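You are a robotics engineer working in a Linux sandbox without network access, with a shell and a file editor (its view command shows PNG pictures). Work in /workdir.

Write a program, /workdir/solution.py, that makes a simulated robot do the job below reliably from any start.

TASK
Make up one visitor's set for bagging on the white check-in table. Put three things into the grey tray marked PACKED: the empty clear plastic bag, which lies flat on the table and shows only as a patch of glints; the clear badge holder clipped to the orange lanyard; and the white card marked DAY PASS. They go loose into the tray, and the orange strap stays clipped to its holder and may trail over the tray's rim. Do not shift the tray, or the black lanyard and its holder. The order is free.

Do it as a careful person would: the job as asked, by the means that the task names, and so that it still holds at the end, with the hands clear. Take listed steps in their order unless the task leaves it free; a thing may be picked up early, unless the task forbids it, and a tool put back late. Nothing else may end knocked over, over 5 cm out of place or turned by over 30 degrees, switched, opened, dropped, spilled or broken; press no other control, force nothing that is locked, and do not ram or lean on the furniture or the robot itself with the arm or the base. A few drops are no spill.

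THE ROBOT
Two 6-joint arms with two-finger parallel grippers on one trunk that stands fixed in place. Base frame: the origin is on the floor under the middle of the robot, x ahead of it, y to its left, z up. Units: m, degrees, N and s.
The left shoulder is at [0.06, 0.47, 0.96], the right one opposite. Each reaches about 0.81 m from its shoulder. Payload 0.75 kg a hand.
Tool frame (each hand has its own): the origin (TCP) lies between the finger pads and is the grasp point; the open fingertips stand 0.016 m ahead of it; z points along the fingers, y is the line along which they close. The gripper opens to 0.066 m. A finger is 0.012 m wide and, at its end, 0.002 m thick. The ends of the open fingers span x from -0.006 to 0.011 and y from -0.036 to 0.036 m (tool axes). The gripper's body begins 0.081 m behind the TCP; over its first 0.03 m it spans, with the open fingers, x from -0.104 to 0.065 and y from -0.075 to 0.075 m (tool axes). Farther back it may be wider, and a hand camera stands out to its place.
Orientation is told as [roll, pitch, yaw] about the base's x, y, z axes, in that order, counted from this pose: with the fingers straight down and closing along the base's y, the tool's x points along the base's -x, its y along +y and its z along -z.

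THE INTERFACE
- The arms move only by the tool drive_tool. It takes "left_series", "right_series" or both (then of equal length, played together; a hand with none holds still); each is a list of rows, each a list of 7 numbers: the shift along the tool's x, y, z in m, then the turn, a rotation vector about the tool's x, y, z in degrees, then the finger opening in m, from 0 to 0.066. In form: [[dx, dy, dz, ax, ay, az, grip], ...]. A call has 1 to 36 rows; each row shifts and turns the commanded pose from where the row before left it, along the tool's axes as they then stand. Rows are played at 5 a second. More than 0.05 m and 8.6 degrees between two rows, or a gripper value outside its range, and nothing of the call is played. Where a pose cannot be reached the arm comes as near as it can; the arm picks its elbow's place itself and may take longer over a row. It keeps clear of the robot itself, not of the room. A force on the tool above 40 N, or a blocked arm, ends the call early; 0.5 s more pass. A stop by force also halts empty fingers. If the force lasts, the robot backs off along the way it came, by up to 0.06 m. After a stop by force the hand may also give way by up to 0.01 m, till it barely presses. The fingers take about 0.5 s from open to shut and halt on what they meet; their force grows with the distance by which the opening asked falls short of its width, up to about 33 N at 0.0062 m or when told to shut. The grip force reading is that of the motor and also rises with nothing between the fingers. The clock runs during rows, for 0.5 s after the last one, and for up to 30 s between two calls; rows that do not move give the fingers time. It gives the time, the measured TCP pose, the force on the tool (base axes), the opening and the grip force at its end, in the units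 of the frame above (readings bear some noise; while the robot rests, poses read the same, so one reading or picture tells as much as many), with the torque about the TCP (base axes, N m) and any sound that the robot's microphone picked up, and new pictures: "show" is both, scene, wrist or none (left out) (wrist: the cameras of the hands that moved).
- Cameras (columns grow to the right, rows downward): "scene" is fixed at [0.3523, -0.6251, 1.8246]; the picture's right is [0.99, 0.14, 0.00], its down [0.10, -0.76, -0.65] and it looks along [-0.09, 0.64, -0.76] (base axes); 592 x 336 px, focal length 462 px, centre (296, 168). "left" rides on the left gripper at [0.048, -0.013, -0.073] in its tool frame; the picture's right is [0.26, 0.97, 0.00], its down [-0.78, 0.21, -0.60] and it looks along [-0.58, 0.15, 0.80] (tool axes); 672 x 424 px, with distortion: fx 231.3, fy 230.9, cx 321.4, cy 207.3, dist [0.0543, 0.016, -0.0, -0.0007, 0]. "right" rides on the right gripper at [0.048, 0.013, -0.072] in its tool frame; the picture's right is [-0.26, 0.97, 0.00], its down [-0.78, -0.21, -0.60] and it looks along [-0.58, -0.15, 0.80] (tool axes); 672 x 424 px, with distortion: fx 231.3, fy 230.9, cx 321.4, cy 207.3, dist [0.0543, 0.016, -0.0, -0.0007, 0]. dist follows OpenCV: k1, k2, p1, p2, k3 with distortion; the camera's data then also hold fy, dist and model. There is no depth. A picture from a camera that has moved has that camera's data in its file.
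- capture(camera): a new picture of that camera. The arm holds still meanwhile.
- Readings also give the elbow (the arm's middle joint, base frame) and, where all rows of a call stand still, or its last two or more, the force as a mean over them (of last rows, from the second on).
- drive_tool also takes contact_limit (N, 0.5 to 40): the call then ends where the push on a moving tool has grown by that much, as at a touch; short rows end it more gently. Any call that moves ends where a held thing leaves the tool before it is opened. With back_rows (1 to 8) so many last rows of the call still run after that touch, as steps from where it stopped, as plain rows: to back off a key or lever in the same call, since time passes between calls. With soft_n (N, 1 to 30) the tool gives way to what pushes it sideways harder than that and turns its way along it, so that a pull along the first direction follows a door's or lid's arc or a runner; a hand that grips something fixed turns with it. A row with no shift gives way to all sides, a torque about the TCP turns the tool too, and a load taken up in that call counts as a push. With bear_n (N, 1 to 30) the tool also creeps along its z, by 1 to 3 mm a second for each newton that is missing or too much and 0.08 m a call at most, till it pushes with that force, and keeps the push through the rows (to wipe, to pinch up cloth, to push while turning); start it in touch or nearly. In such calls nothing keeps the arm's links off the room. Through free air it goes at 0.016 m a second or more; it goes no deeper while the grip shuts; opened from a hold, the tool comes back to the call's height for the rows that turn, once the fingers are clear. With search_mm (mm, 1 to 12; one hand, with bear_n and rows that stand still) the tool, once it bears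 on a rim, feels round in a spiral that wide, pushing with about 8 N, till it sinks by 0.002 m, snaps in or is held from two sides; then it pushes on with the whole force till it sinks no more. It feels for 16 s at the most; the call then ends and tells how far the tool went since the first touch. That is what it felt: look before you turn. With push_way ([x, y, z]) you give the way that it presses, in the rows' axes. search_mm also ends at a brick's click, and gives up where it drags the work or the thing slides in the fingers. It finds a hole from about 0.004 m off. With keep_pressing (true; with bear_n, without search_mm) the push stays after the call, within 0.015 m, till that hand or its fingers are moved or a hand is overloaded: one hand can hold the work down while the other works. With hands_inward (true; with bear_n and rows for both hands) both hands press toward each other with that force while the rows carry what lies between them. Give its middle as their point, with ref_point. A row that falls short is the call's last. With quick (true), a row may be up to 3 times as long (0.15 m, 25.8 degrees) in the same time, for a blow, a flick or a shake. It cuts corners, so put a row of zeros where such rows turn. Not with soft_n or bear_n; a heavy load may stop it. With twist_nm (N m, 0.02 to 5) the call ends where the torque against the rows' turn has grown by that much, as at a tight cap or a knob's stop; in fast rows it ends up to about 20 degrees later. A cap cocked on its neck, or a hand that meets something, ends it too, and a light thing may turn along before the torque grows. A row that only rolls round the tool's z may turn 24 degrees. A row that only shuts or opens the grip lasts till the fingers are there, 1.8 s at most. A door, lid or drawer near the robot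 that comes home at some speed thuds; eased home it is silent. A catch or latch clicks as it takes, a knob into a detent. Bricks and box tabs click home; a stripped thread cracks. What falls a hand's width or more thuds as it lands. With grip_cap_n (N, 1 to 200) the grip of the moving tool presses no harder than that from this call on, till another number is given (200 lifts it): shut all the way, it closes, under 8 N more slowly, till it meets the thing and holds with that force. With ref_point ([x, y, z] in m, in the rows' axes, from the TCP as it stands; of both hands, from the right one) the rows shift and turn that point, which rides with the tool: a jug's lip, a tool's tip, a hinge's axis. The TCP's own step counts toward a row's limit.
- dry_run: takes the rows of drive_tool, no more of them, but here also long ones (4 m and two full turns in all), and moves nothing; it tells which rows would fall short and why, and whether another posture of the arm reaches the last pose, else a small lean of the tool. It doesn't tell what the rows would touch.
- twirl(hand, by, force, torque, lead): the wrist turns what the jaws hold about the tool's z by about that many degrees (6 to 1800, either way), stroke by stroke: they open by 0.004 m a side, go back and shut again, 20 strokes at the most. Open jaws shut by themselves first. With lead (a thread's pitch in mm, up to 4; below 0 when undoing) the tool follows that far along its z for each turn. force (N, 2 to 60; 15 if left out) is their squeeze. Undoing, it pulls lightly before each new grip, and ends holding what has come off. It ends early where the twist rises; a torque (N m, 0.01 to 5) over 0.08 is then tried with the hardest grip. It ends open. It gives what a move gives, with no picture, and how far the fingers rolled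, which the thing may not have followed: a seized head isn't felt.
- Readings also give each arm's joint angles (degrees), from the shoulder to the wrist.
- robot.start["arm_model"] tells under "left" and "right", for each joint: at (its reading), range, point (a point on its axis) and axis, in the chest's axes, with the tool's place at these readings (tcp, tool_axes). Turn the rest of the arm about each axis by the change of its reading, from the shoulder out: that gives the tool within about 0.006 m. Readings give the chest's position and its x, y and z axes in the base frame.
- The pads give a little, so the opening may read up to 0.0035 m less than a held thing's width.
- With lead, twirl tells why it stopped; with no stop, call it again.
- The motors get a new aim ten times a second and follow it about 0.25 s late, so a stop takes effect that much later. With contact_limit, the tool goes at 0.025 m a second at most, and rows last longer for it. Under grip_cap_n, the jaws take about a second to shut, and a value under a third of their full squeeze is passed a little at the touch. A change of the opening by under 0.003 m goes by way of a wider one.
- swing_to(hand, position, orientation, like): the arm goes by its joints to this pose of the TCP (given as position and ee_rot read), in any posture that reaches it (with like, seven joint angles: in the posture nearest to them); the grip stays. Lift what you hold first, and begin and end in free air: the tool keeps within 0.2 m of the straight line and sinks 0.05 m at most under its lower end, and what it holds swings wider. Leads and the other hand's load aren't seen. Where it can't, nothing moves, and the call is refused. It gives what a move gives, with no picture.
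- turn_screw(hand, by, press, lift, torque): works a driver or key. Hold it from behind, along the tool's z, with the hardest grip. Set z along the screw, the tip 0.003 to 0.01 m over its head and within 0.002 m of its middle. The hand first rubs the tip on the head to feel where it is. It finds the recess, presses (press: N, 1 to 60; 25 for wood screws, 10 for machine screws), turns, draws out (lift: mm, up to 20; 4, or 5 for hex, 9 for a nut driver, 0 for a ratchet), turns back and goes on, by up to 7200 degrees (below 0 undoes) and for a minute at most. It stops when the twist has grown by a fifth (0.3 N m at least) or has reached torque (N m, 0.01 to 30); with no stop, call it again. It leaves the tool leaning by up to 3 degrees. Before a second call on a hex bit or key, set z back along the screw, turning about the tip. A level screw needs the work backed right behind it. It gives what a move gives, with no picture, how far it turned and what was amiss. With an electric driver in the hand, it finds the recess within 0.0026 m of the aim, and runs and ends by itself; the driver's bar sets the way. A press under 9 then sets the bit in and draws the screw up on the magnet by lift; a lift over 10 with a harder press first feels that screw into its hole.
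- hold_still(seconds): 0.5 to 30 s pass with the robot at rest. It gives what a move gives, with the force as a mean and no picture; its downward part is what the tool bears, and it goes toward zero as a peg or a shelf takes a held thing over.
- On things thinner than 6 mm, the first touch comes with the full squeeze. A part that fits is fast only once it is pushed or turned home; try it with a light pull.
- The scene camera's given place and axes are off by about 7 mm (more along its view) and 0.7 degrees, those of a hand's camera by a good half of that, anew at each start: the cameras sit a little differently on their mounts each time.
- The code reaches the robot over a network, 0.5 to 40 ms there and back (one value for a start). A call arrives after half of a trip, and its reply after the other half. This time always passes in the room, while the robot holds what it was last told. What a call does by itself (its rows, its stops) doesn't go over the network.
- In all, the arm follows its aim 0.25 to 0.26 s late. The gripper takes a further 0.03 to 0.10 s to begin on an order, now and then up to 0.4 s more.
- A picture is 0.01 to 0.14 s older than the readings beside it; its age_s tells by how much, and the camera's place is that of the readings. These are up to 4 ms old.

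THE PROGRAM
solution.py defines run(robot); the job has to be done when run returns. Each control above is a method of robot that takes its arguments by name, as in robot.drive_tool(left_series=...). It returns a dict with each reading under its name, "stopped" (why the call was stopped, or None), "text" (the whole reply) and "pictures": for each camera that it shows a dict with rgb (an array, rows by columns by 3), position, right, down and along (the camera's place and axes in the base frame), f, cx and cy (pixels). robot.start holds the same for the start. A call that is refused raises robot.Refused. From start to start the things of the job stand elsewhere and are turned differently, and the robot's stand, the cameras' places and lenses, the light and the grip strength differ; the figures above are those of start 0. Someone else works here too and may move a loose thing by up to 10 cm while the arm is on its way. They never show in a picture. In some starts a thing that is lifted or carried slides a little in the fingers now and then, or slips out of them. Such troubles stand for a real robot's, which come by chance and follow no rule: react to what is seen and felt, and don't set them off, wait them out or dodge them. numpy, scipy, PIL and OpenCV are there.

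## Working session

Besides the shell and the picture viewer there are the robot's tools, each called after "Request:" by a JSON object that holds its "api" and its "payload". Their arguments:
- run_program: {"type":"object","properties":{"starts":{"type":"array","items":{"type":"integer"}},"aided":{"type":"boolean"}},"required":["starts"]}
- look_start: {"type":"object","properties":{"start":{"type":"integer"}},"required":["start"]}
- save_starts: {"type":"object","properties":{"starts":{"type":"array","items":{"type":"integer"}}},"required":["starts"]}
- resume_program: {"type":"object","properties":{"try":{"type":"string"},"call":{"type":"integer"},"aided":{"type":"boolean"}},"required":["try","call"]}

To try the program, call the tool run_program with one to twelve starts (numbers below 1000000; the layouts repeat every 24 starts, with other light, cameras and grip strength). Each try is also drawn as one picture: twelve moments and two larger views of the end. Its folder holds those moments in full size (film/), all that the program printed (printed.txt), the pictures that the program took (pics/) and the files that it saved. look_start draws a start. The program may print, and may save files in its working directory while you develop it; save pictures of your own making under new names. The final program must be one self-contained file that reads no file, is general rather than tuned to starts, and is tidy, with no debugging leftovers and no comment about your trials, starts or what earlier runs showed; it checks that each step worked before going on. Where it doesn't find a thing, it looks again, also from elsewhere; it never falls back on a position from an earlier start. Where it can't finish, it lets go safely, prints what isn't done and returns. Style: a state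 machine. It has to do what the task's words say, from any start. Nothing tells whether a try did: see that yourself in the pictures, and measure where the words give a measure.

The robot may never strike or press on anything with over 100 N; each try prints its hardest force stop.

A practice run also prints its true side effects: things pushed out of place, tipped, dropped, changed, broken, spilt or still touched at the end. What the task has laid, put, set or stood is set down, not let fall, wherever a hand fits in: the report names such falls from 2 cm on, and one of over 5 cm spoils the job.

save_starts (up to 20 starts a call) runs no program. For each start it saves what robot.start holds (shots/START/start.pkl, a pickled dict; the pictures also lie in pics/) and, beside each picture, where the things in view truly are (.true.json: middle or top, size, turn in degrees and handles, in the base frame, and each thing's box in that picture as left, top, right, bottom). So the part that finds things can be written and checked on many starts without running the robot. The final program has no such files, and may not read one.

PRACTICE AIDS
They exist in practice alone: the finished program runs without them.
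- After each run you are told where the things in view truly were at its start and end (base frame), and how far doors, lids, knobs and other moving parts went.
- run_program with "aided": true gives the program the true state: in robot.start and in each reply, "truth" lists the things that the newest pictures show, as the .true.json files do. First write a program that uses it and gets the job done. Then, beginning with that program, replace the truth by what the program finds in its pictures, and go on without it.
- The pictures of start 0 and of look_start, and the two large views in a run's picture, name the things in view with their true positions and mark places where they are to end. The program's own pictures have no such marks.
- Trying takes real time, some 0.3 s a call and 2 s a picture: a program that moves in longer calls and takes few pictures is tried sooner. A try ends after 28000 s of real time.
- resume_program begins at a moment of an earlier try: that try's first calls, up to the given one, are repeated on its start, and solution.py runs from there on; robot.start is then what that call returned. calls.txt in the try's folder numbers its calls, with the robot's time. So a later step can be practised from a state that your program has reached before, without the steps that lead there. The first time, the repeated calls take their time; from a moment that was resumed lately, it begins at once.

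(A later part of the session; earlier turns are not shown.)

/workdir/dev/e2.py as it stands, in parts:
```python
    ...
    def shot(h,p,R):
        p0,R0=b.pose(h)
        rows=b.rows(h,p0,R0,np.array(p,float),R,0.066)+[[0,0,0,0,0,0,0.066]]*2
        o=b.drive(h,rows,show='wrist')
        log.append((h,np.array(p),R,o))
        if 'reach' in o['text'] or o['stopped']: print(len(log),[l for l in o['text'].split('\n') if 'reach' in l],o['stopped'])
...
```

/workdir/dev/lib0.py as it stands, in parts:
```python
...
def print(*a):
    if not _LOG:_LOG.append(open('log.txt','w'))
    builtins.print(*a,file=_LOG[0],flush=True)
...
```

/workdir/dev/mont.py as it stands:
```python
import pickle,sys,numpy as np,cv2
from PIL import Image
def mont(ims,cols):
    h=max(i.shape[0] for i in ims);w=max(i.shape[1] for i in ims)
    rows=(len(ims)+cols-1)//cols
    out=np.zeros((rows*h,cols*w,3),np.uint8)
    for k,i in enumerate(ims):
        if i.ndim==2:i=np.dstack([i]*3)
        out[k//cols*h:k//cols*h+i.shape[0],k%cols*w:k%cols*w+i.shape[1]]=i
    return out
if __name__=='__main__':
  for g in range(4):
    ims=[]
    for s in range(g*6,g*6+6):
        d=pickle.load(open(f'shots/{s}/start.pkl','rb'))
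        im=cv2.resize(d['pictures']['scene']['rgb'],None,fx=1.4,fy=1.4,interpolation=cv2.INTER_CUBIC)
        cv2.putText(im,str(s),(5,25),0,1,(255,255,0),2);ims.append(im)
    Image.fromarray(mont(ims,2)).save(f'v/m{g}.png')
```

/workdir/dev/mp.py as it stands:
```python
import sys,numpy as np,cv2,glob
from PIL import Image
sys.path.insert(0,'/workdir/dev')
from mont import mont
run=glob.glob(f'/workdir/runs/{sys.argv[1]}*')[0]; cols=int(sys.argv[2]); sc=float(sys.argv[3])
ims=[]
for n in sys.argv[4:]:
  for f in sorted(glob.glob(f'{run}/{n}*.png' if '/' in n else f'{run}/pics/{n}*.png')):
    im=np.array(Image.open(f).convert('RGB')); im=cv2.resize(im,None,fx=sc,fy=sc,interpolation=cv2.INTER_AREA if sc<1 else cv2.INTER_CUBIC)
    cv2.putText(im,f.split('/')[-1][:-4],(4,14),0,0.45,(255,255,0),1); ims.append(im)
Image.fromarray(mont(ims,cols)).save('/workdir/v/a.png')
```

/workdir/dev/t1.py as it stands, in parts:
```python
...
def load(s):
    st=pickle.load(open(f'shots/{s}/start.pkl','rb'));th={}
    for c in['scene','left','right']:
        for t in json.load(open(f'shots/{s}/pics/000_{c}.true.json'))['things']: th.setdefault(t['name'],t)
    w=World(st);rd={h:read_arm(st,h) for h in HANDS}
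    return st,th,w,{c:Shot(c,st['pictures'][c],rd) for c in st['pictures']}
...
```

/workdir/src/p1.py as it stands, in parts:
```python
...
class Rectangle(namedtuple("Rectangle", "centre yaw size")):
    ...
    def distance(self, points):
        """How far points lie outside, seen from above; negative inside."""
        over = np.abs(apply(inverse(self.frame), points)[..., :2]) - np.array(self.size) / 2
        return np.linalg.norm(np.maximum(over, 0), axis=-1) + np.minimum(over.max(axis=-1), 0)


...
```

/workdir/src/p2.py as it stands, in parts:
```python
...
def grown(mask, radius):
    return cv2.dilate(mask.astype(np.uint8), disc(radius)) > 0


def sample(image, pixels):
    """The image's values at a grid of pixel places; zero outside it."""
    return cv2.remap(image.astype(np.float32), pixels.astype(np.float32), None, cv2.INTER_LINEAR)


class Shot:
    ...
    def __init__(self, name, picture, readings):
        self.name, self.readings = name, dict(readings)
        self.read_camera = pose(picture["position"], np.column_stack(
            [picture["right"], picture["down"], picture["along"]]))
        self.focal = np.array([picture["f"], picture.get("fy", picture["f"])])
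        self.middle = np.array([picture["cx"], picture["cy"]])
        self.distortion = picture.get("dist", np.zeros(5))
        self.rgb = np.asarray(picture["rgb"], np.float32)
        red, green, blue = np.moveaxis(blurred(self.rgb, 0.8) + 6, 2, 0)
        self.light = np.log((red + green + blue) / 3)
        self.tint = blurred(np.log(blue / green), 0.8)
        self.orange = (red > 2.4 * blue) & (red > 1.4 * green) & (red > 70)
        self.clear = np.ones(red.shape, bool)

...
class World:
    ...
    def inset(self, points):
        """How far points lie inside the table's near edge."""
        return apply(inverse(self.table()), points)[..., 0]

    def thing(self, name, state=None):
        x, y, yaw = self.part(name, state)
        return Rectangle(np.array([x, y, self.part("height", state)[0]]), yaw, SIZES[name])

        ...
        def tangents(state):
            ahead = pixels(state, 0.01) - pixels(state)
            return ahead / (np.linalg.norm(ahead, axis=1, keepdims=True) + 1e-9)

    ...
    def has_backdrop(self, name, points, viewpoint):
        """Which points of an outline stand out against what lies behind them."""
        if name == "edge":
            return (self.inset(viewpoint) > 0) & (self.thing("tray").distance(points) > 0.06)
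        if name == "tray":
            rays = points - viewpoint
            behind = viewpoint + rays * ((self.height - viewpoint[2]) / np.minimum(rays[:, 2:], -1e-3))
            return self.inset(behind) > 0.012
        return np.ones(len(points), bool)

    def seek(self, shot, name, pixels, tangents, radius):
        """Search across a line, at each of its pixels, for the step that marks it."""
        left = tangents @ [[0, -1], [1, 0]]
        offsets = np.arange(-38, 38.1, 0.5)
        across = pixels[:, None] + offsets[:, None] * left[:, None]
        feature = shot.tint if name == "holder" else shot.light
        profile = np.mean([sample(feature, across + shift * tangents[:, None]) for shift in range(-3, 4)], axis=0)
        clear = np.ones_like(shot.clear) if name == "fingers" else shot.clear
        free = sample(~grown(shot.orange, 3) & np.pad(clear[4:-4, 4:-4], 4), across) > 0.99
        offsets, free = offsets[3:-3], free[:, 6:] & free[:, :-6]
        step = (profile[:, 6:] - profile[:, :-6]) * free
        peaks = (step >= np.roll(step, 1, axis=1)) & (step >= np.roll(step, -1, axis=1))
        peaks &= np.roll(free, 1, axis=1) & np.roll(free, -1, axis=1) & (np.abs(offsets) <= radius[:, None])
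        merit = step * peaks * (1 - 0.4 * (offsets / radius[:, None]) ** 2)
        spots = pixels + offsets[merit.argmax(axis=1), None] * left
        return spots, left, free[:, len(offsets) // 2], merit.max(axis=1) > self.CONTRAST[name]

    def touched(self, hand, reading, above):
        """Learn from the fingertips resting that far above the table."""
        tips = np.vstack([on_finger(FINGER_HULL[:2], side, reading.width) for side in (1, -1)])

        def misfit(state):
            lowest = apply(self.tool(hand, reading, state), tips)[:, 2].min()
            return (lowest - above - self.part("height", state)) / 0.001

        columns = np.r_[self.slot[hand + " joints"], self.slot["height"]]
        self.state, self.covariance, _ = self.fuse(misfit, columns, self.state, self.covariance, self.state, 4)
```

View /workdir/runs/008_start0/film.png

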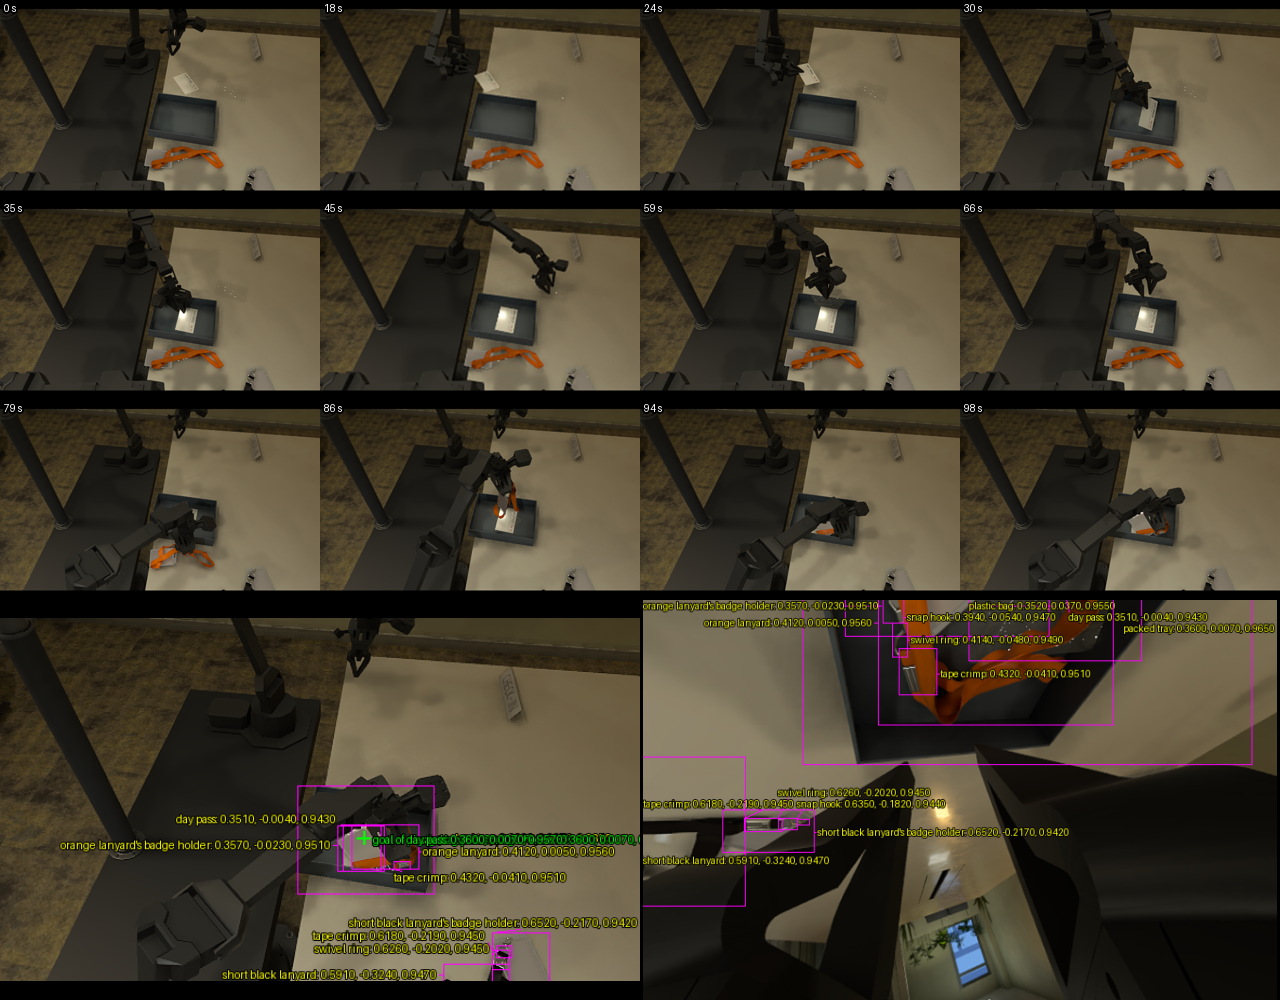

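```bash
cd /workdir && ls runs/008_start0 runs/008_start0/pics | head -120 && cat runs/008_start0/log.txt | cut -c1-220 && python -c "
import json
for t in json.load(open('shots/0/pics/000_scene.true.json'))['things']: print(t)"
```

```text
runs/008_start0:
calls.txt
film
film.png
log.txt
pics
printed.txt
solution.py

runs/008_start0/pics:
000_left.json
000_left.png
000_right.json
000_right.png
000_scene.json
000_scene.png
001_left.json
001_left.png
003_left.json
003_left.png
005_left.json
005_left.png
006_left.json
006_left.png
007_left.json
007_left.png
010_left.json
010_left.png
011_left.json
011_left.png
014_left.json
014_left.png
014_scene.json
014_scene.png
015_left.json
015_left.png
015_scene.json
015_scene.png
016_left.json
016_left.png
016_scene.json
016_scene.png
018_left.json
018_left.png
018_scene.json
018_scene.png
019_left.json
019_left.png
019_scene.json
019_scene.png
020_left.json
020_left.png
020_scene.json
020_scene.png
021_left.json
021_left.png
021_scene.json
021_scene.png
022_left.json
022_left.png
022_scene.json
022_scene.png
023_left.json
023_left.png
023_scene.json
023_scene.png
024_left.json
024_left.png
024_scene.json
024_scene.png
025_left.json
025_left.png
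026_left.json
026_left.png
027_left.json
027_left.png
032_left.json
032_left.png
034_left.json
034_left.png
034_scene.json
034_scene.png
035_left.json
035_left.png
035_scene.json
035_scene.png
036_left.json
036_left.png
036_scene.json
036_scene.png
037_left.json
037_left.png
037_scene.json
037_scene.png
038_left.json
038_left.png
038_scene.json
038_scene.png
039_scene.json
039_scene.png
040_right.json
040_right.png
041_right.json
041_right.png
042_right.json
042_right.png
044_right.json
044_right.png
045_right.json
045_right.png
045_scene.json
045_scene.png
046_right.json
046_right.png
046_scene.json
046_scene.png
047_right.json
047_right.png
047_scene.json
047_scene.png
   == day pass [0.354, 0.235, 0.94] -56.0 0 [0.94, 0.94] 
go[0.354 0.235 0.975] t=2.4 p=[0.3545, 0.2329, 0.9826] r=[-0.3, -0.3, -0.1] F=[0.5, -2.1, 5.8] w=0.0 g=25.3 stop=None
   == day pass [0.354, 0.235, 0.94] -56.0 0 [0.94, 0.94] 
go[0.354 0.235 0.975] t=3.7 p=[0.3553, 0.2338, 0.9809] r=[-0.5, -0.3, 16.8] F=[1.4, -0.5, 5.4] w=0.0 g=26.3 stop=None
go[0.354 0.235 0.948] t=5.4 p=[0.3542, 0.2341, 0.9562] r=[-0.6, -0.4, 16.8] F=[3.8, -2.8, 15.1] w=0.0 g=25.7 stop=None
   == day pass [0.354, 0.235, 0.94] -56.0 0 [0.94, 0.94] 
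go[0.354 0.235 0.948] t=7.6 p=[0.3542, 0.2315, 0.9564] r=[-1.0, -0.8, -16.6] F=[-1.9, 0.2, 8.8] w=0.0 g=25.4 stop=None
   == day pass [0.354, 0.235, 0.94] -56.0 0 [0.94, 0.94] 
drag[0.263 0.235 0.948] t=10.3 p=[0.2708, 0.2332, 0.9566] r=[-0.5, -1.4, -16.8] F=[13.8, -8.6, 15.6] w=0.0 g=26.0 stop=None
   == day pass [0.272, 0.237, 0.94] -56.0 0 [0.94, 0.94] 
drag[0.254 0.233 0.948] t=11.2 p=[0.261, 0.2322, 0.9567] r=[-0.5, -1.4, -16.7] F=[12.0, -7.5, 16.3] w=0.0 g=25.9 stop=None
   == day pass [0.262, 0.236, 0.94] -56.0 0 [0.939, 0.941] 
lift[0.261 0.232 0.987] t=12.8 p=[0.2599, 0.2337, 0.9807] r=[0.8, 1.2, -16.9] F=[-0.4, -1.6, -9.0] w=0.0 g=25.6 stop=None
lift[0.261 0.232 1.057] t=14.1 p=[0.2612, 0.2326, 1.0501] r=[0.8, 0.9, -0.3] F=[0.9, -2.7, -8.1] w=0.0659 g=0.0 stop=None
   == day pass [0.26, 0.237, 0.94] -56.0 0 [0.94, 0.94] 
go[0.185 0.237 1.02 ] t=17.8 p=[0.1841, 0.236, 1.0237] r=[77.7, -1.0, -89.7] F=[0.5, -1.5, 4.9] w=0.04 g=0.0 stop=None
go[0.185 0.237 0.95 ] t=19.2 p=[0.1842, 0.2352, 0.9542] r=[78.1, -0.7, -90.0] F=[-2.7, -2.3, 6.2] w=0.04 g=0.0 stop=None
go[0.229 0.237 0.95 ] t=21.1 p=[0.2284, 0.2352, 0.9501] r=[78.3, 0.2, -89.9] F=[-3.7, -9.6, -7.5] w=0.04 g=0.1 stop=None
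   == day pass [0.26, 0.237, 0.94] -56.0 0 [0.94, 0.94] 
grip       t=22.4 p=[0.2292, 0.2354, 0.9514] r=[78.7, 0.2, -89.8] F=[-1.4, -1.9, 0.6] w=0.0 g=32.6 stop=None
   == day pass [0.262, 0.236, 0.946] -56.0 6 [0.94, 0.953] 
go[0.229 0.237 1.   ] t=24.0 p=[0.229, 0.2372, 0.9966] r=[78.4, 1.2, -89.8] F=[2.3, -0.7, -9.6] w=0.0004 g=0.4 stop=None
   == day pass [0.261, 0.238, 0.989] -57.0 12 [0.974, 1.004] 
go[0.33 0.2  1.09] t=25.8 p=[0.3276, 0.2016, 1.084] r=[54.1, 0.8, -109.9] F=[-3.0, 1.3, -6.2] w=0.0 g=30.7 stop=None
go[0.36  0.017 1.07 ] t=27.9 p=[0.3599, 0.0186, 1.0699] r=[40.0, 0.0, -119.8] F=[-7.1, 15.0, -6.8] w=0.0 g=30.8 stop=None
   == day pass [0.377, 0.007, 1.044] -97.0 50 [0.993, 1.096] 
go[0.36  0.017 1.023] t=29.7 p=[0.3599, 0.0173, 1.0291] r=[40.2, -0.2, -119.9] F=[0.6, -1.6, 7.3] w=0.0 g=30.9 stop=None
   == day pass [0.377, 0.006, 1.004] -97.0 50 [0.953, 1.055] 
grip       t=31.4 p=[0.3598, 0.0171, 1.0289] r=[40.3, -0.3, -119.9] F=[2.9, -7.2, 3.6] w=0.0081 g=0.0 stop=None
   == day pass [0.385, 0.013, 0.979] -88.0 69 [0.943, 1.014] 
go[0.35  0.023 1.012] t=33.0 p=[0.3488, 0.0229, 1.0152] r=[30.1, -0.1, -120.0] F=[-8.3, 14.8, -4.8] w=0.02 g=0.0 stop=None
   == day pass [0.376, 0.014, 0.971] -91.0 48 [0.943, 1.0] 
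go[0.342 0.028 0.984] t=35.1 p=[0.3412, 0.0273, 0.9889] r=[24.3, 0.1, -120.2] F=[-4.7, 8.2, 0.2] w=0.03 g=0.1 stop=None
   == day pass [0.373, 0.017, 0.943] -96.0 0 [0.943, 0.943] 
go[0.324 0.038 0.984] t=37.1 p=[0.3254, 0.0368, 0.9697] r=[22.4, 1.2, -120.2] F=[9.8, -18.0, 1.3] w=0.03 g=0.0 stop=None
   == day pass [0.373, 0.017, 0.943] -96.0 0 [0.943, 0.943] 
go[0.324 0.038 1.084] t=38.6 p=[0.3263, 0.035, 1.0691] r=[22.8, 1.0, -120.0] F=[-1.0, 2.1, -7.9] w=0.03 g=0.1 stop=None
   == day pass [0.373, 0.017, 0.943] -96.0 0 [0.943, 0.943] 
   == lastic bag [0.568, 0.213, 0.941] None None None [[0.628, 0.147, 0.943], [0.652, 0.244, 0.941], [0.509, 0.279, 0.94], [0.485, 0.182, 0.941]]
go[0.568 0.213 1.051] t=42.0 p=[0.5657, 0.211, 1.0504] r=[-0.1, -29.8, -20.2] F=[-17.8, 10.1, -7.3] w=0.05 g=0.1 stop=None
go[0.568 0.213 0.976] t=43.3 p=[0.5663, 0.21, 0.9787] r=[-0.5, -30.0, -20.0] F=[2.4, -1.3, 5.3] w=0.05 g=0.0 stop=None
   == lastic bag [0.568, 0.213, 0.941] None None None [[0.628, 0.147, 0.943], [0.652, 0.244, 0.941], [0.509, 0.279, 0.94], [0.485, 0.182, 0.941]]
go[0.56  0.216 0.949] t=45.1 p=[0.5637, 0.2123, 0.9599] r=[-0.2, -31.1, -20.3] F=[12.2, -7.1, 12.3] w=0.05 g=0.1 stop=None
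   == lastic bag [0.57, 0.213, 0.941] None None None [[0.63, 0.147, 0.942], [0.653, 0.244, 0.941], [0.509, 0.278, 0.941], [0.487, 0.181, 0.943]]
grip       t=46.0 p=[0.5641, 0.2134, 0.9598] r=[0.0, -31.1, -20.3] F=[7.6, -3.5, 11.5] w=0.0348 g=0.0 stop=None
grip       t=47.1 p=[0.5646, 0.2139, 0.9597] r=[-0.2, -31.5, -20.1] F=[13.1, -6.9, 12.4] w=0.0196 g=0.8 stop=None
grip       t=48.0 p=[0.5642, 0.2135, 0.9597] r=[-0.4, -31.4, -20.0] F=[3.8, -1.1, 7.8] w=0.0096 g=0.9 stop=None
grip       t=54.0 p=[0.5638, 0.2131, 0.9597] r=[-0.6, -31.5, -19.9] F=[8.8, -4.9, 10.4] w=0.0019 g=9.6 stop=None
   == lastic bag [0.568, 0.207, 0.952] None None None [[0.613, 0.149, 0.979], [0.637, 0.238, 0.96], [0.534, 0.267, 0.974], [0.493, 0.186, 0.96]]
go[0.56  0.216 1.079] t=56.6 p=[0.5623, 0.2149, 1.0602] r=[-0.2, -28.2, -20.0] F=[-3.1, 2.4, -8.8] w=0.0019 g=9.3 stop=None
   == lastic bag [0.566, 0.209, 1.052] None None None [[0.613, 0.149, 1.071], [0.632, 0.241, 1.065], [0.54, 0.269, 1.08], [0.49, 0.19, 1.061]]
go[0.36  0.027 1.08 ] t=59.4 p=[0.3615, 0.0287, 1.0805] r=[0.0, -20.0, -49.6] F=[-11.3, 18.4, -10.5] w=0.0019 g=9.7 stop=None
   == lastic bag [0.361, 0.023, 1.071] None None None [[0.372, -0.054, 1.08], [0.435, 0.017, 1.079], [0.372, 0.088, 1.1], [0.29, 0.038, 1.098]]
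go[0.36  0.027 0.975] t=61.7 p=[0.3614, 0.0274, 0.9766] r=[-0.1, -20.0, -49.9] F=[3.2, -4.8, 5.5] w=0.0019 g=9.4 stop=None
   == lastic bag [0.361, 0.022, 0.968] None None None [[0.372, -0.056, 0.976], [0.435, 0.016, 0.975], [0.373, 0.087, 0.996], [0.29, 0.037, 0.995]]
grip       t=63.5 p=[0.361, 0.027, 0.9764] r=[-0.3, -20.0, -49.8] F=[3.3, -5.7, 3.0] w=0.0296 g=0.2 stop=None
   == lastic bag [0.362, 0.024, 0.955] None None None [[0.368, -0.052, 0.979], [0.439, 0.009, 0.964], [0.367, 0.095, 0.98], [0.285, 0.051, 0.959]]
go[0.36  0.027 1.095] t=65.8 p=[0.3606, 0.0294, 1.0969] r=[0.0, -19.8, -49.7] F=[-12.0, 18.9, -12.1] w=0.0296 g=0.1 stop=None
   == lastic bag [0.362, 0.024, 0.955] None None None [[0.368, -0.052, 0.979], [0.439, 0.009, 0.964], [0.367, 0.095, 0.979], [0.285, 0.051, 0.959]]
go[0.3  0.4  1.12] t=69.1 p=[0.3029, 0.4004, 1.1156] r=[-0.5, 0.7, 0.0] F=[11.8, -3.8, 6.3] w=0.0659 g=0.0 stop=None
   == lastic bag [0.362, 0.024, 0.955] None None None [[0.368, -0.052, 0.979], [0.439, 0.009, 0.964], [0.367, 0.095, 0.979], [0.285, 0.051, 0.959]]
   == dge holder [0.282, -0.18, 0.942] 180.0 0 [0.94, 0.943] 
go[ 0.373 -0.163  1.06 ] t=72.3 p=[0.3739, -0.1642, 1.0573] r=[-0.6, 0.3, 21.0] F=[-14.1, -15.1, -9.5] w=0.04 g=0.2 stop=None
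go[ 0.373 -0.163  0.99 ] t=73.6 p=[0.3737, -0.1639, 0.9919] r=[-0.5, 0.0, 21.1] F=[2.9, 4.4, 6.1] w=0.04 g=0.0 stop=None
   == dge holder [0.282, -0.18, 0.942] 180.0 0 [0.94, 0.943] 
go[ 0.373 -0.163  0.953] t=75.7 p=[0.3742, -0.1631, 0.9576] r=[-0.3, -0.3, 21.2] F=[8.0, 7.9, 16.2] w=0.0396 g=0.0 stop=None
   == dge holder [0.282, -0.18, 0.942] 180.0 0 [0.94, 0.943] 
grip       t=77.1 p=[0.3727, -0.1594, 0.9572] r=[0.2, -0.7, 21.3] F=[7.6, 9.3, 14.9] w=0.0207 g=32.9 stop=None
   == dge holder [0.282, -0.179, 0.942] -179.0 0 [0.94, 0.943] 
go[ 0.353 -0.163  1.033] t=79.2 p=[0.3541, -0.1629, 1.0164] r=[-1.5, 1.8, 21.3] F=[-0.5, -1.5, -9.1] w=0.0207 g=33.2 stop=None
   == dge holder [0.296, -0.177, 0.954] -174.0 15 [0.938, 0.969] 
go[ 0.353 -0.163  1.193] t=82.9 p=[0.3533, -0.1574, 1.1778] r=[14.0, -24.3, 18.1] F=[-0.2, 2.8, -5.0] w=0.0207 g=33.3 stop=None
   == dge holder [0.346, -0.148, 1.076] 140.0 90 [1.023, 1.128] 
go[0.36  0.037 1.18 ] t=86.4 p=[0.3587, 0.0026, 1.1766] r=[14.6, -25.8, 18.0] F=[-6.5, -12.0, -8.3] w=0.0207 g=33.1 stop=None
   >> right hand out of reach, approached as far as the arm can: row 15 (row 15: the arm is stretched; short by 0.012 m and 0.0 degrees)
   == dge holder [0.348, 0.011, 1.074] -149.0 87 [1.022, 1.126] 
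go[0.359 0.003 1.105] t=88.5 p=[0.3588, 0.006, 1.0877] r=[13.8, -24.5, 18.3] F=[12.8, 23.2, 9.3] w=0.0207 g=32.8 stop=None
   == dge holder [0.344, 0.013, 0.996] 33.0 110 [0.946, 1.046] 
go[ 0.389 -0.017  1.065] t=90.7 p=[0.3855, -0.0143, 1.0697] r=[16.3, -26.5, 17.1] F=[8.4, 14.9, 15.8] w=0.0207 g=32.6 stop=None
   == dge holder [0.359, -0.003, 0.992] 61.0 117 [0.943, 1.04] 
go[ 0.429 -0.047  0.975] t=94.0 p=[0.4267, -0.0462, 0.9749] r=[7.8, -13.0, 20.0] F=[-8.0, -8.0, -2.3] w=0.0207 g=33.1 stop=None
   == dge holder [0.357, -0.023, 0.951] 131.0 175 [0.944, 0.957] 
grip       t=95.8 p=[0.4269, -0.0465, 0.9748] r=[7.7, -13.1, 20.0] F=[6.7, 8.1, 3.7] w=0.03 g=0.1 stop=None
   == dge holder [0.357, -0.023, 0.951] 131.0 175 [0.944, 0.957] 
go[ 0.409 -0.067  1.095] t=98.3 p=[0.4108, -0.0634, 1.0787] r=[14.9, -24.5, 17.6] F=[15.4, 15.8, 7.3] w=0.03 g=0.0 stop=None
   == dge holder [0.357, -0.023, 0.951] 130.0 175 [0.944, 0.957] 
{'name': 'plastic bag', 'centre': [0.568, 0.213, 0.941], 'corners': [[0.652, 0.244, 0.941], [0.509, 0.279, 0.94], [0.485, 0.182, 0.941], [0.628, 0.147, 0.943]], 'top_z': 0.943, 'own_corners': [[0.628, 0.147, 0.943], [0.652, 0.244, 0.941], [0.509, 0.279, 0.94], [0.485, 0.182, 0.941]], 'lies_open': 1.0, 'box': [397, 133, 458, 172]}
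{'name': 'packed tray', 'centre': [0.36, 0.007, 0.965], 'size': [0.2, 0.26, 0.05], 'yaw': 87.0, 'tilt': 0, 'foot_top_z': [0.94, 0.99], 'box': [274, 155, 401, 255]}
{'name': "orange lanyard's badge holder", 'centre': [0.282, -0.18, 0.942], 'size': [0.104, 0.072, 0.003], 'yaw': 180.0, 'tilt': 0, 'foot_top_z': [0.94, 0.943], 'box': [267, 258, 321, 296]}
{'name': 'day pass', 'centre': [0.354, 0.235, 0.94], 'size': [0.127, 0.076, 0.0], 'yaw': -56.0, 'tilt': 0, 'foot_top_z': [0.94, 0.94], 'box': [320, 118, 369, 158]}
{'name': 'swivel ring', 'centre': [0.355, -0.17, 0.942], 'moves': 'turns', 'axis': [0.93, 0.36, -0.01], 'pivot': [0.346, -0.173, 0.942], 'now': 0.0, 'shut_open': [0.0, 360.0]}
{'name': 'tape crimp', 'centre': [0.373, -0.163, 0.942], 'moves': 'turns', 'axis': [-0.36, 0.93, 0.0], 'pivot': [0.361, -0.167, 0.942], 'now': -0.6, 'shut_open': [-170.0, 170.0], 'box': [333, 276, 348, 280]}
{'name': 'orange lanyard', 'centre': [0.388, -0.161, 0.947], 'corners': [[0.524, -0.179, 0.947], [0.495, -0.134, 0.949], [0.257, -0.199, 0.949], [0.261, -0.223, 0.95]], 'top_z': 0.959, 'own_corners': [[0.391, -0.166, 0.941], [0.391, -0.166, 0.943], [0.384, -0.148, 0.943], [0.384, -0.148, 0.941]], 'lies_open': 0.75, 'box': [280, 254, 414, 296]}
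{'name': 'short black lanyard', 'centre': [0.591, -0.324, 0.947], 'corners': [[0.701, -0.353, 0.943], [0.603, -0.23, 0.944], [0.499, -0.286, 0.946], [0.548, -0.423, 0.941]], 'top_z': 0.964, 'own_corners': [[0.603, -0.23, 0.944], [0.621, -0.238, 0.946], [0.603, -0.23, 0.946], [0.621, -0.238, 0.944]], 'lies_open': 0.8, 'box': [410, 320, 471, 336]}
```

```bash
cd /workdir && python dev/mp.py 008 3 0.8 000_left 000_right 001_left 003_left 010_left 011_left 014_left 016_left 025_left 026_left 034_left 038_left && cp v/a.png v/a1.png && python dev/mp.py 008 3 0.8 040_right 041_right 042_right 045_right 046_right 047_right 048_right 05?_right && ls runs/008_start0/pics/*.png | tail -15
```

```text
runs/008_start0/pics/045_scene.png
runs/008_start0/pics/046_right.png
runs/008_start0/pics/046_scene.png
runs/008_start0/pics/047_right.png
runs/008_start0/pics/047_scene.png
runs/008_start0/pics/048_right.png
runs/008_start0/pics/048_scene.png
runs/008_start0/pics/049_right.png
runs/008_start0/pics/049_scene.png
runs/008_start0/pics/050_right.png
runs/008_start0/pics/050_scene.png
runs/008_start0/pics/051_right.png
runs/008_start0/pics/051_scene.png
runs/008_start0/pics/052_right.png
runs/008_start0/pics/052_scene.png
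```

View /workdir/v/a1.png

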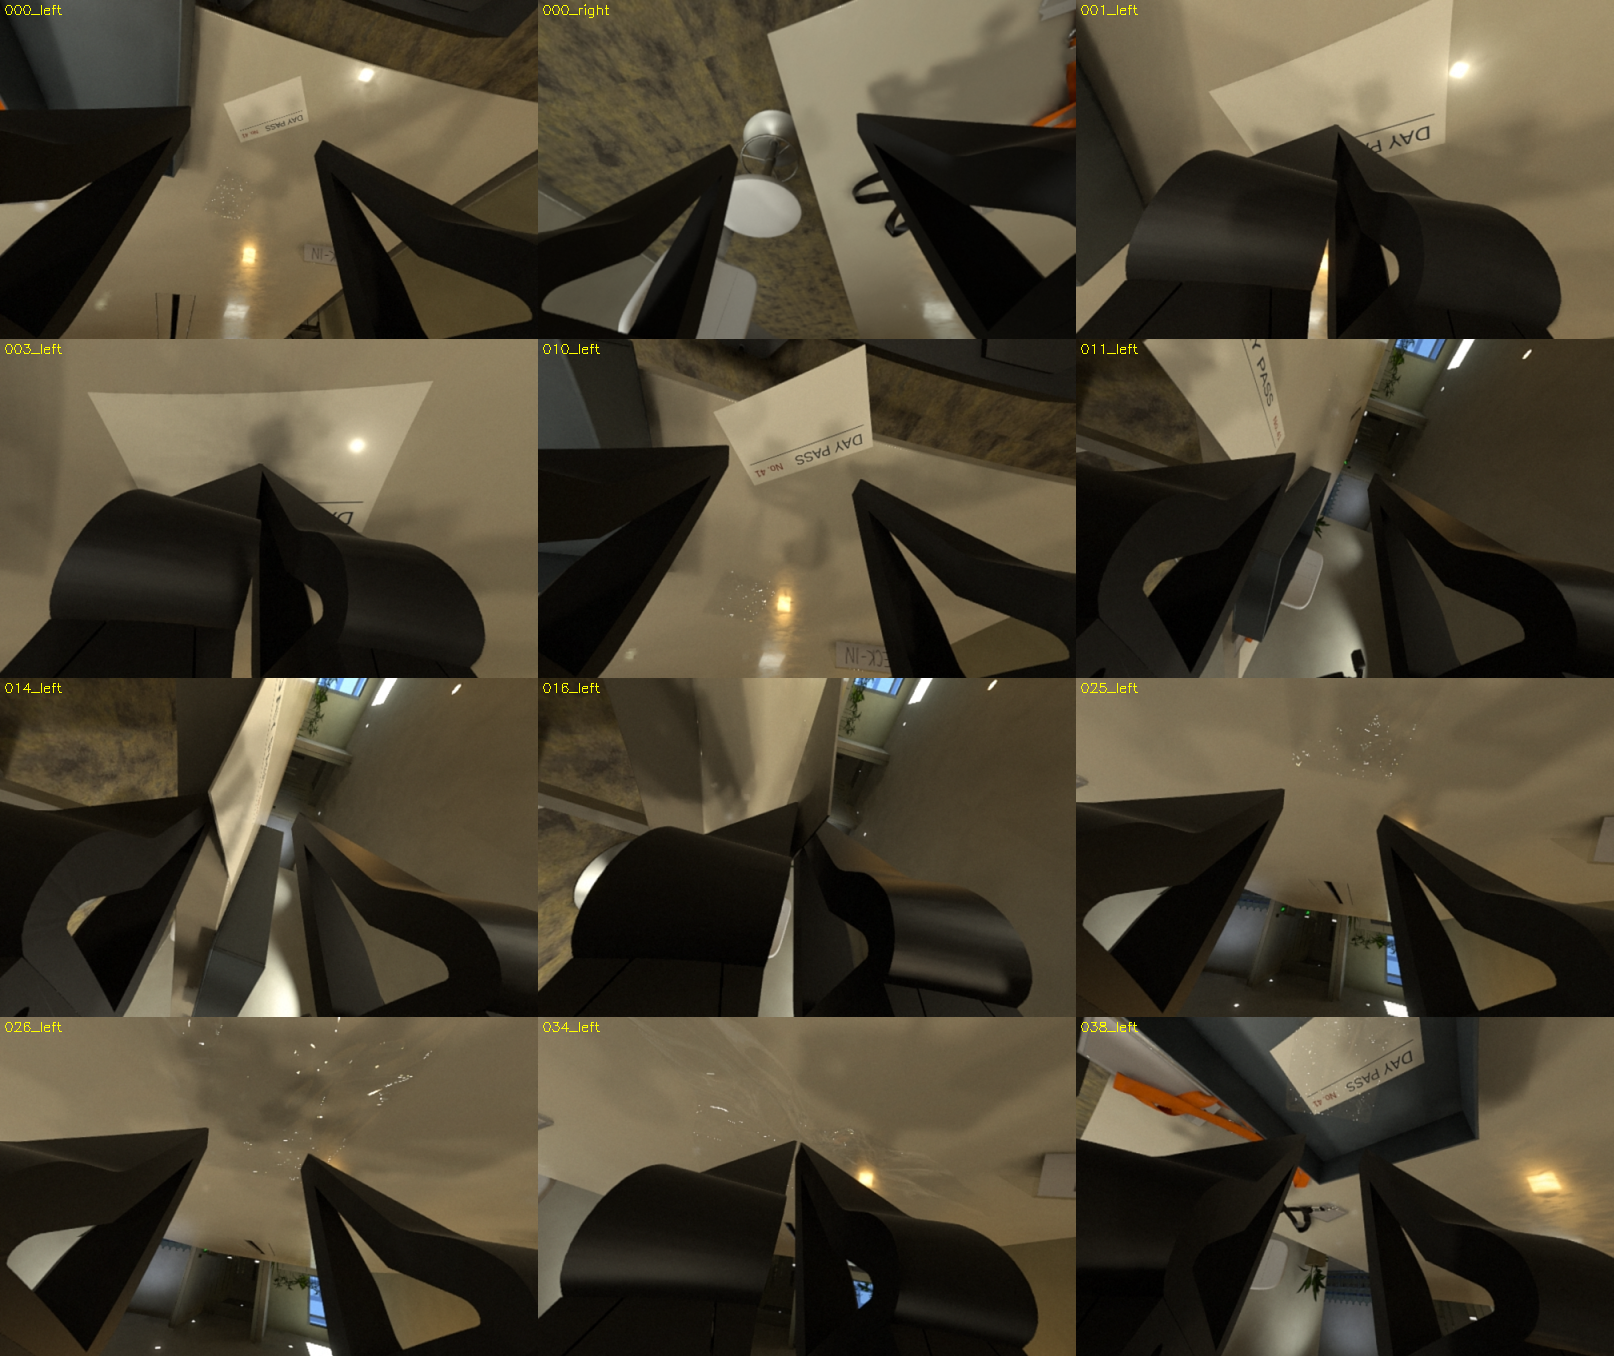

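View /workdir/v/a.png

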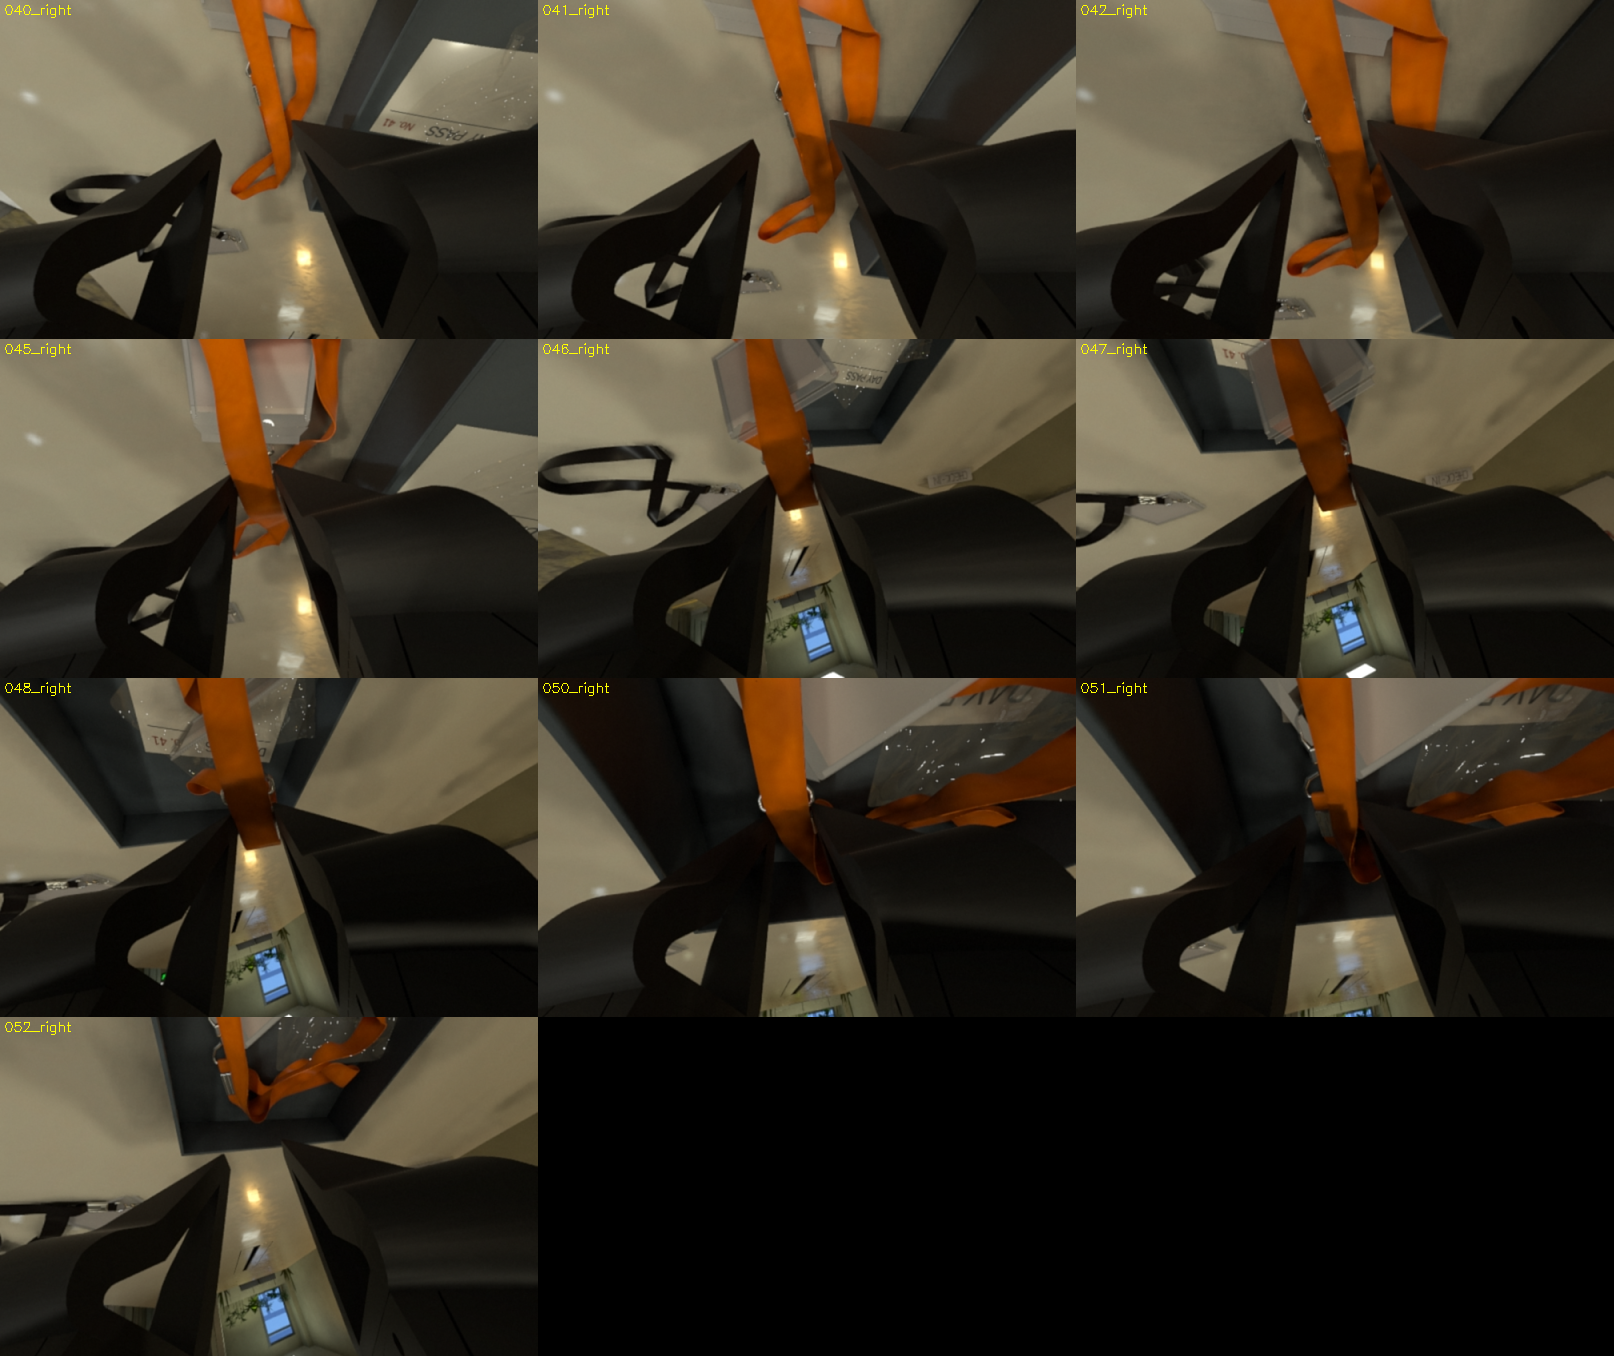

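```bash
cd /workdir && python - <<'E'
import re
s=open('src/p2.py').read()
s=s.replace("""        self.light = np.log((red + green + blue) / 3)
""","""        self.grey = (red + green + blue) / 3
        self.light = np.log(self.grey)
""")
old=s[s.index("        feature = shot.tint if name == \"holder\" else shot.light"):s.index("    def touched")]
new='''        feature = np.exp(shot.tint) if name == "holder" else shot.grey
        profile = np.mean([sample(feature, across + shift * tangents[:, None]) for shift in range(-3, 4)], axis=0)
        clear = np.ones_like(shot.clear) if name == "fingers" else shot.clear
        free = sample(~grown(shot.orange, 3) & np.pad(clear[4:-4, 4:-4], 4), across) > 0.99
        offsets, free = offsets[3:-3], free[:, 6:] & free[:, :-6]
        high, low = profile[:, 6:], profile[:, :-6]
        step = (high - low) * free
        peaks = (step >= np.roll(step, 1, axis=1)) & (step >= np.roll(step, -1, axis=1))
        peaks &= np.roll(free, 1, axis=1) & np.roll(free, -1, axis=1) & (np.abs(offsets) <= radius[:, None])
        peaks &= step > self.CONTRAST[name] * low
        merit = step * peaks * (1 - 0.4 * (offsets / radius[:, None]) ** 2) * (high ** 4 if name == "edge" else 1)
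        spots = pixels + offsets[merit.argmax(axis=1), None] * left
        return spots, left, free[:, len(offsets) // 2], peaks.any(axis=1)

'''
s=s.replace(old,new)
s=s.replace("""            return (self.inset(viewpoint) > 0) & (self.thing("tray").distance(points) > 0.06)""","""            return self.thing("tray").distance(points) > 0.06""")
open('src/p2.py','w').write(s)
E
OMP_NUM_THREADS=1 python dev/t1.py; python -c "
import pickle;s=pickle.load(open('shots/0/start.pkl','rb'))
for k,v in s['arm_model']['right'].items():print(k,v)"
```

```text
0 1 1 -19 -2.3 [6, -6, -90] [-8, -3, 0] | 1.00 0.00 1.00 [-3, -1, 0] [ 0. -0.  0.  1.  0. -2.] [0.7, 0.99, 0.99] 0.6
1 1 1 -30 -1.2 [-6, -11, -89] [-21, -6, -2] | 1.00 0.67 1.00 [-7, -4, -1] [-0. -0. -0.  3.  0.  0.] [0.56, 1.0, 0.84] 0.7
2 1 1 -7 -0.1 [15, 22, 90] [-6, 25, -1] | 0.97 0.84 1.00 [-4, 4, 0] [ 1.  1.  1. -3. -2.  0.] [0.66, 0.97, 0.72] 0.7
3 1 1 -5 -0.9 [-11, -2, 87] [1, 0, -1] | 1.00 1.00 0.96 None [ 0. -0. -0.  1. -1. -2.] [0.47, 0.86, 0.27] 0.6
4 1 1 -18 -0.6 [1, -11, 89] [-15, -9, -1] | 1.00 1.00 1.00 [0, -5, -1] [ 0. -0. -0.  3. -2. -0.] [0.62, 0.98, 0.89] 0.7
5 1 1 -2 -0.0 [0, -20, 89] [0, -4, 0] | 1.00 1.00 1.00 [-1, -9, 0] [-2. -1. -0.  8.  2.  2.] [0.58, 0.63, 0.71] 0.7
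6 1 1 0 -0.6 [14, -5, 89] [3, -4, -1] | 0.90 1.00 0.92 [-2, -4, 0] [-1.  0. -0. -1. -3. -7.] [0.53, 1.0, 0.56] 0.7
7 1 1 -16 0.7 [3, 6, -90] [-20, 9, 0] | 1.00 0.73 1.00 [-5, 10, 0] [-2. -0. -0.  3. -2.  0.] [0.6, 0.75, 0.96] 0.7
8 1 1 -4 0.4 [12, 18, 89] [-7, 13, 0] | 0.77 0.72 1.00 [0, 13, 0] [-0.  1.  1. -3. -2. -1.] [0.51, 0.97, 0.81] 0.7
9 1 1 -6 -0.8 [17, -15, 89] [0, -17, 0] | 0.97 1.00 0.92 [-96, -138, 30] [-2.  1.  0.  3. -4.  4.] [0.68, 0.98, 0.4] 0.6
10 1 1 -2 0.1 [-2, -10, -89] [-4, -10, 0] | 0.97 1.00 1.00 [0, -7, 0] [ 0. -0. -0.  4. -1.  0.] [0.54, 0.98, 0.6] 0.6
11 1 1 -5 -0.0 [19, 20, 90] [-2, 10, 0] | 0.97 0.88 1.00 [0, 7, 0] [-1.  0.  0.  0. -1.  2.] [0.82, 1.01, 1.01] 0.6
12 1 1 7 -0.0 [28, -9, -90] [6, -7, 1] | 1.00 0.70 1.00 [5, 2, 0] [-1.  0. -0. -2. -1.  2.] [0.69, 0.98, 0.92] 0.6
13 1 1 0 0.6 [-2, 1, -89] [-4, 3, 1] | 1.00 1.00 1.00 [-1, 4, 0] [-1. -0.  0.  1. -1.  4.] [0.49, 0.97, 0.87] 0.6
14 1 1 -11 -0.6 [10, -13, -90] [-8, -8, -1] | 1.00 0.00 1.00 [-3, -4, -1] [ 1. -0. -0. -2. -0. -3.] [0.68, 0.99, 0.96] 0.5
15 1 1 -2 0.3 [15, -10, -90] [-5, -12, 0] | 1.00 0.90 1.00 [-2, 0, 0] [-2. -0. -0. -2. -5.  1.] [0.69, 0.87, 0.66] 0.6
16 1 1 22 0.4 [21, 9, -89] [16, 12, 0] | 0.97 0.77 1.00 [17, 8, 0] [-1. -0. -0.  4.  2.  0.] [0.77, 0.98, 0.45] 0.5
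17 1 1 -5 -1.1 [-1, 7, 89] [1, 10, -2] | 1.00 0.70 1.00 [3, -5, -2] [ 0. -0. -0.  2.  1.  5.] [0.69, 1.01, 0.79] 0.5
18 1 1 -10 -0.1 [-6, -12, -90] [-10, -10, 0] | 0.97 1.00 1.00 [-6, -8, 0] [ 1.  0.  0.  2. -2. -3.] [0.64, 1.0, 0.74] 0.5
19 1 1 32 1.2 [33, 2, 90] [20, -3, 1] | 1.00 0.81 1.00 [5, -7, 1] [-1.  0. -0.  4. -2. -0.] [0.88, 0.94, 0.7] 0.5
20 1 1 -22 -0.8 [-6, 3, 89] [-18, 2, -1] | 0.97 0.91 1.00 [-12, -4, 0] [-2. -1. -0.  4.  0. -1.] [0.5, 0.77, 0.58] 0.5
21 1 1 -9 0.8 [-3, 63, -90] [-17, 45, -1] | 1.00 0.97 1.00 [-14, 20, 0] [  1.  -0.   1. -10.  -1.  -1.] [0.75, 0.86, 0.48] 0.6
22 1 1 -24 0.6 [0, -7, 90] [-25, -3, 1] | 1.00 0.89 1.00 [-6, 0, 0] [-3. -1. -1.  4. -2.  2.] [0.62, 0.58, 0.99] 0.6
23 1 1 -1 -0.1 [19, 7, 90] [-1, 11, 0] | 1.00 0.42 1.00 [-2, 0, 0] [-0.  0.  0.  0.  0. -2.] [0.49, 0.99, 0.7] 0.5
24 1 1 -7 -0.3 [10, -4, 90] [-6, -3, -1] | 0.80 1.00 1.00 [1, 0, -1] [-0. -0. -0. -1. -3. -0.] [0.47, 0.98, 0.84] 0.5
25 1 1 -20 0.4 [-19, 12, -89] [-123, -401, 86] | 1.00 1.00 1.00 [-1, -2, -1] [-1. -0. -0.  2. -0.  0.] [0.96, 0.56, 0.84] 0.5
26 1 1 5 0.3 [26, -10, -90] [3, -9, 0] | 1.00 0.64 0.96 [1, -3, 0] [-2. -0. -1.  1. -1.  1.] [0.69, 1.0, 0.65] 0.5
27 1 1 -1 0.4 [-14, -5, -89] [-4, 1, 1] | 1.00 0.00 1.00 [-3, 5, 1] [ 0. -0. -0. -0. -0. -2.] [0.54, 0.96, 0.65] 0.5
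28 1 1 -12 -0.3 [9, -13, 89] [-9, -11, 0] | 0.93 1.00 1.00 [2, -7, 0] [-1. -0. -0.  1. -4.  0.] [0.54, 0.98, 0.93] 0.5
29 1 1 -14 -0.8 [9, -18, 89] [-10, -5, -1] | 1.00 0.88 1.00 [-4, -11, -1] [-2. -0.  0.  7.  1.  3.] [0.46, 1.0, 0.68] 0.6
30 1 1 -2 -0.8 [4, 2, 86] [1, 3, -1] | 0.77 0.83 0.96 [-2, -1, 0] [-1. -0. -0.  0. -1. -8.] [0.53, 1.0, 0.74] 0.6
31 1 1 -3 -0.3 [0, 3, 90] [1, 2, 0] | 0.97 0.91 1.00 [-1, 7, 0] [ 1. -0. -0.  1. -4. -1.] [0.71, 0.98, 0.81] 0.6
32 1 1 -17 -1.1 [4, 2, -90] [-13, 1, -1] | 0.93 0.63 1.00 [-5, 1, 0] [ 0.  1.  1. -4. -1. -1.] [0.51, 0.67, 0.97] 0.6
33 1 1 -5 0.1 [-3, -16, -89] [-7, -13, 0] | 0.73 1.00 0.96 [-135, -59, 29] [ 0. -0. -0.  1.  1.  4.] [0.65, 0.98, 0.36] 0.6
34 1 1 -3 0.7 [17, -1, -89] [-7, -3, 0] | 0.70 0.67 1.00 [-9, -17, 1] [-0.  1.  1.  1. -0. -0.] [0.55, 0.98, 0.88] 0.6
35 1 1 13 -0.1 [32, 1, 89] [14, 0, -1] | 0.93 0.38 1.00 [5, 1, -1] [-0.  0.  0.  1. -0.  1.] [0.82, 1.01, 1.01] 0.6
36 1 1 3 0.1 [22, -9, -90] [3, -11, 1] | 0.93 0.62 1.00 [4, -2, 0] [-1.  1.  0. -3. -2.  2.] [0.65, 0.97, 0.81] 0.6
37 1 1 -6 -0.1 [-7, 6, -90] [-5, 9, 0] | 0.97 0.00 1.00 [-2, 5, 0] [-1.  0.  0.  1.  0.  3.] [0.7, 0.99, 0.88] 0.6
38 1 1 -6 -0.4 [-17, -11, 89] [-5, -9, 0] | 1.00 0.00 1.00 [-2, -3, 0] [ 1.  0. -0. -3. -1. -3.] [0.47, 0.98, 0.94] 0.6
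39 1 1 8 0.4 [29, -16, 90] [8, -18, 0] | 1.00 0.89 1.00 [7, -2, 0] [-2. -0. -0. -2. -5. -0.] [0.71, 0.97, 0.7] 0.7
at [0.02, -19.21, 0.0, 90.76, 0.03, 108.9, -0.09]
range [[-175.0, 175.0], [-104.0, 70.0], [0.0, 0.0], [2.0, 178.0], [-175.0, 175.0], [-105.0, 126.0], [-175.0, 175.0]]
point [[0.06, -0.47, -0.0481], [0.06, -0.47, 0.0], [0.06, -0.47, 0.0], [0.0175, -0.47, 0.3029], [0.2073, -0.4699, 0.3662], [0.3021, -0.4699, 0.3978], [0.3013, -0.4699, 0.2931]]
axis [[0.0, 0.0, 1.0], [-0.0004, 1.0, 0.0], [0.0, 0.0, 0.0], [-0.0004, 1.0, 0.0], [0.9486, 0.0004, 0.3165], [-0.0005, 1.0, 0.0004], [-0.008, 0.0004, -1.0]]
slides [False, False, False, False, False, False, False]
tcp [0.3006, -0.4698, 0.1981]
tool_axes [[-1.0, -0.0013, 0.0072], [-0.0013, 1.0, 0.0004], [-0.0072, 0.0004, -1.0]]
```

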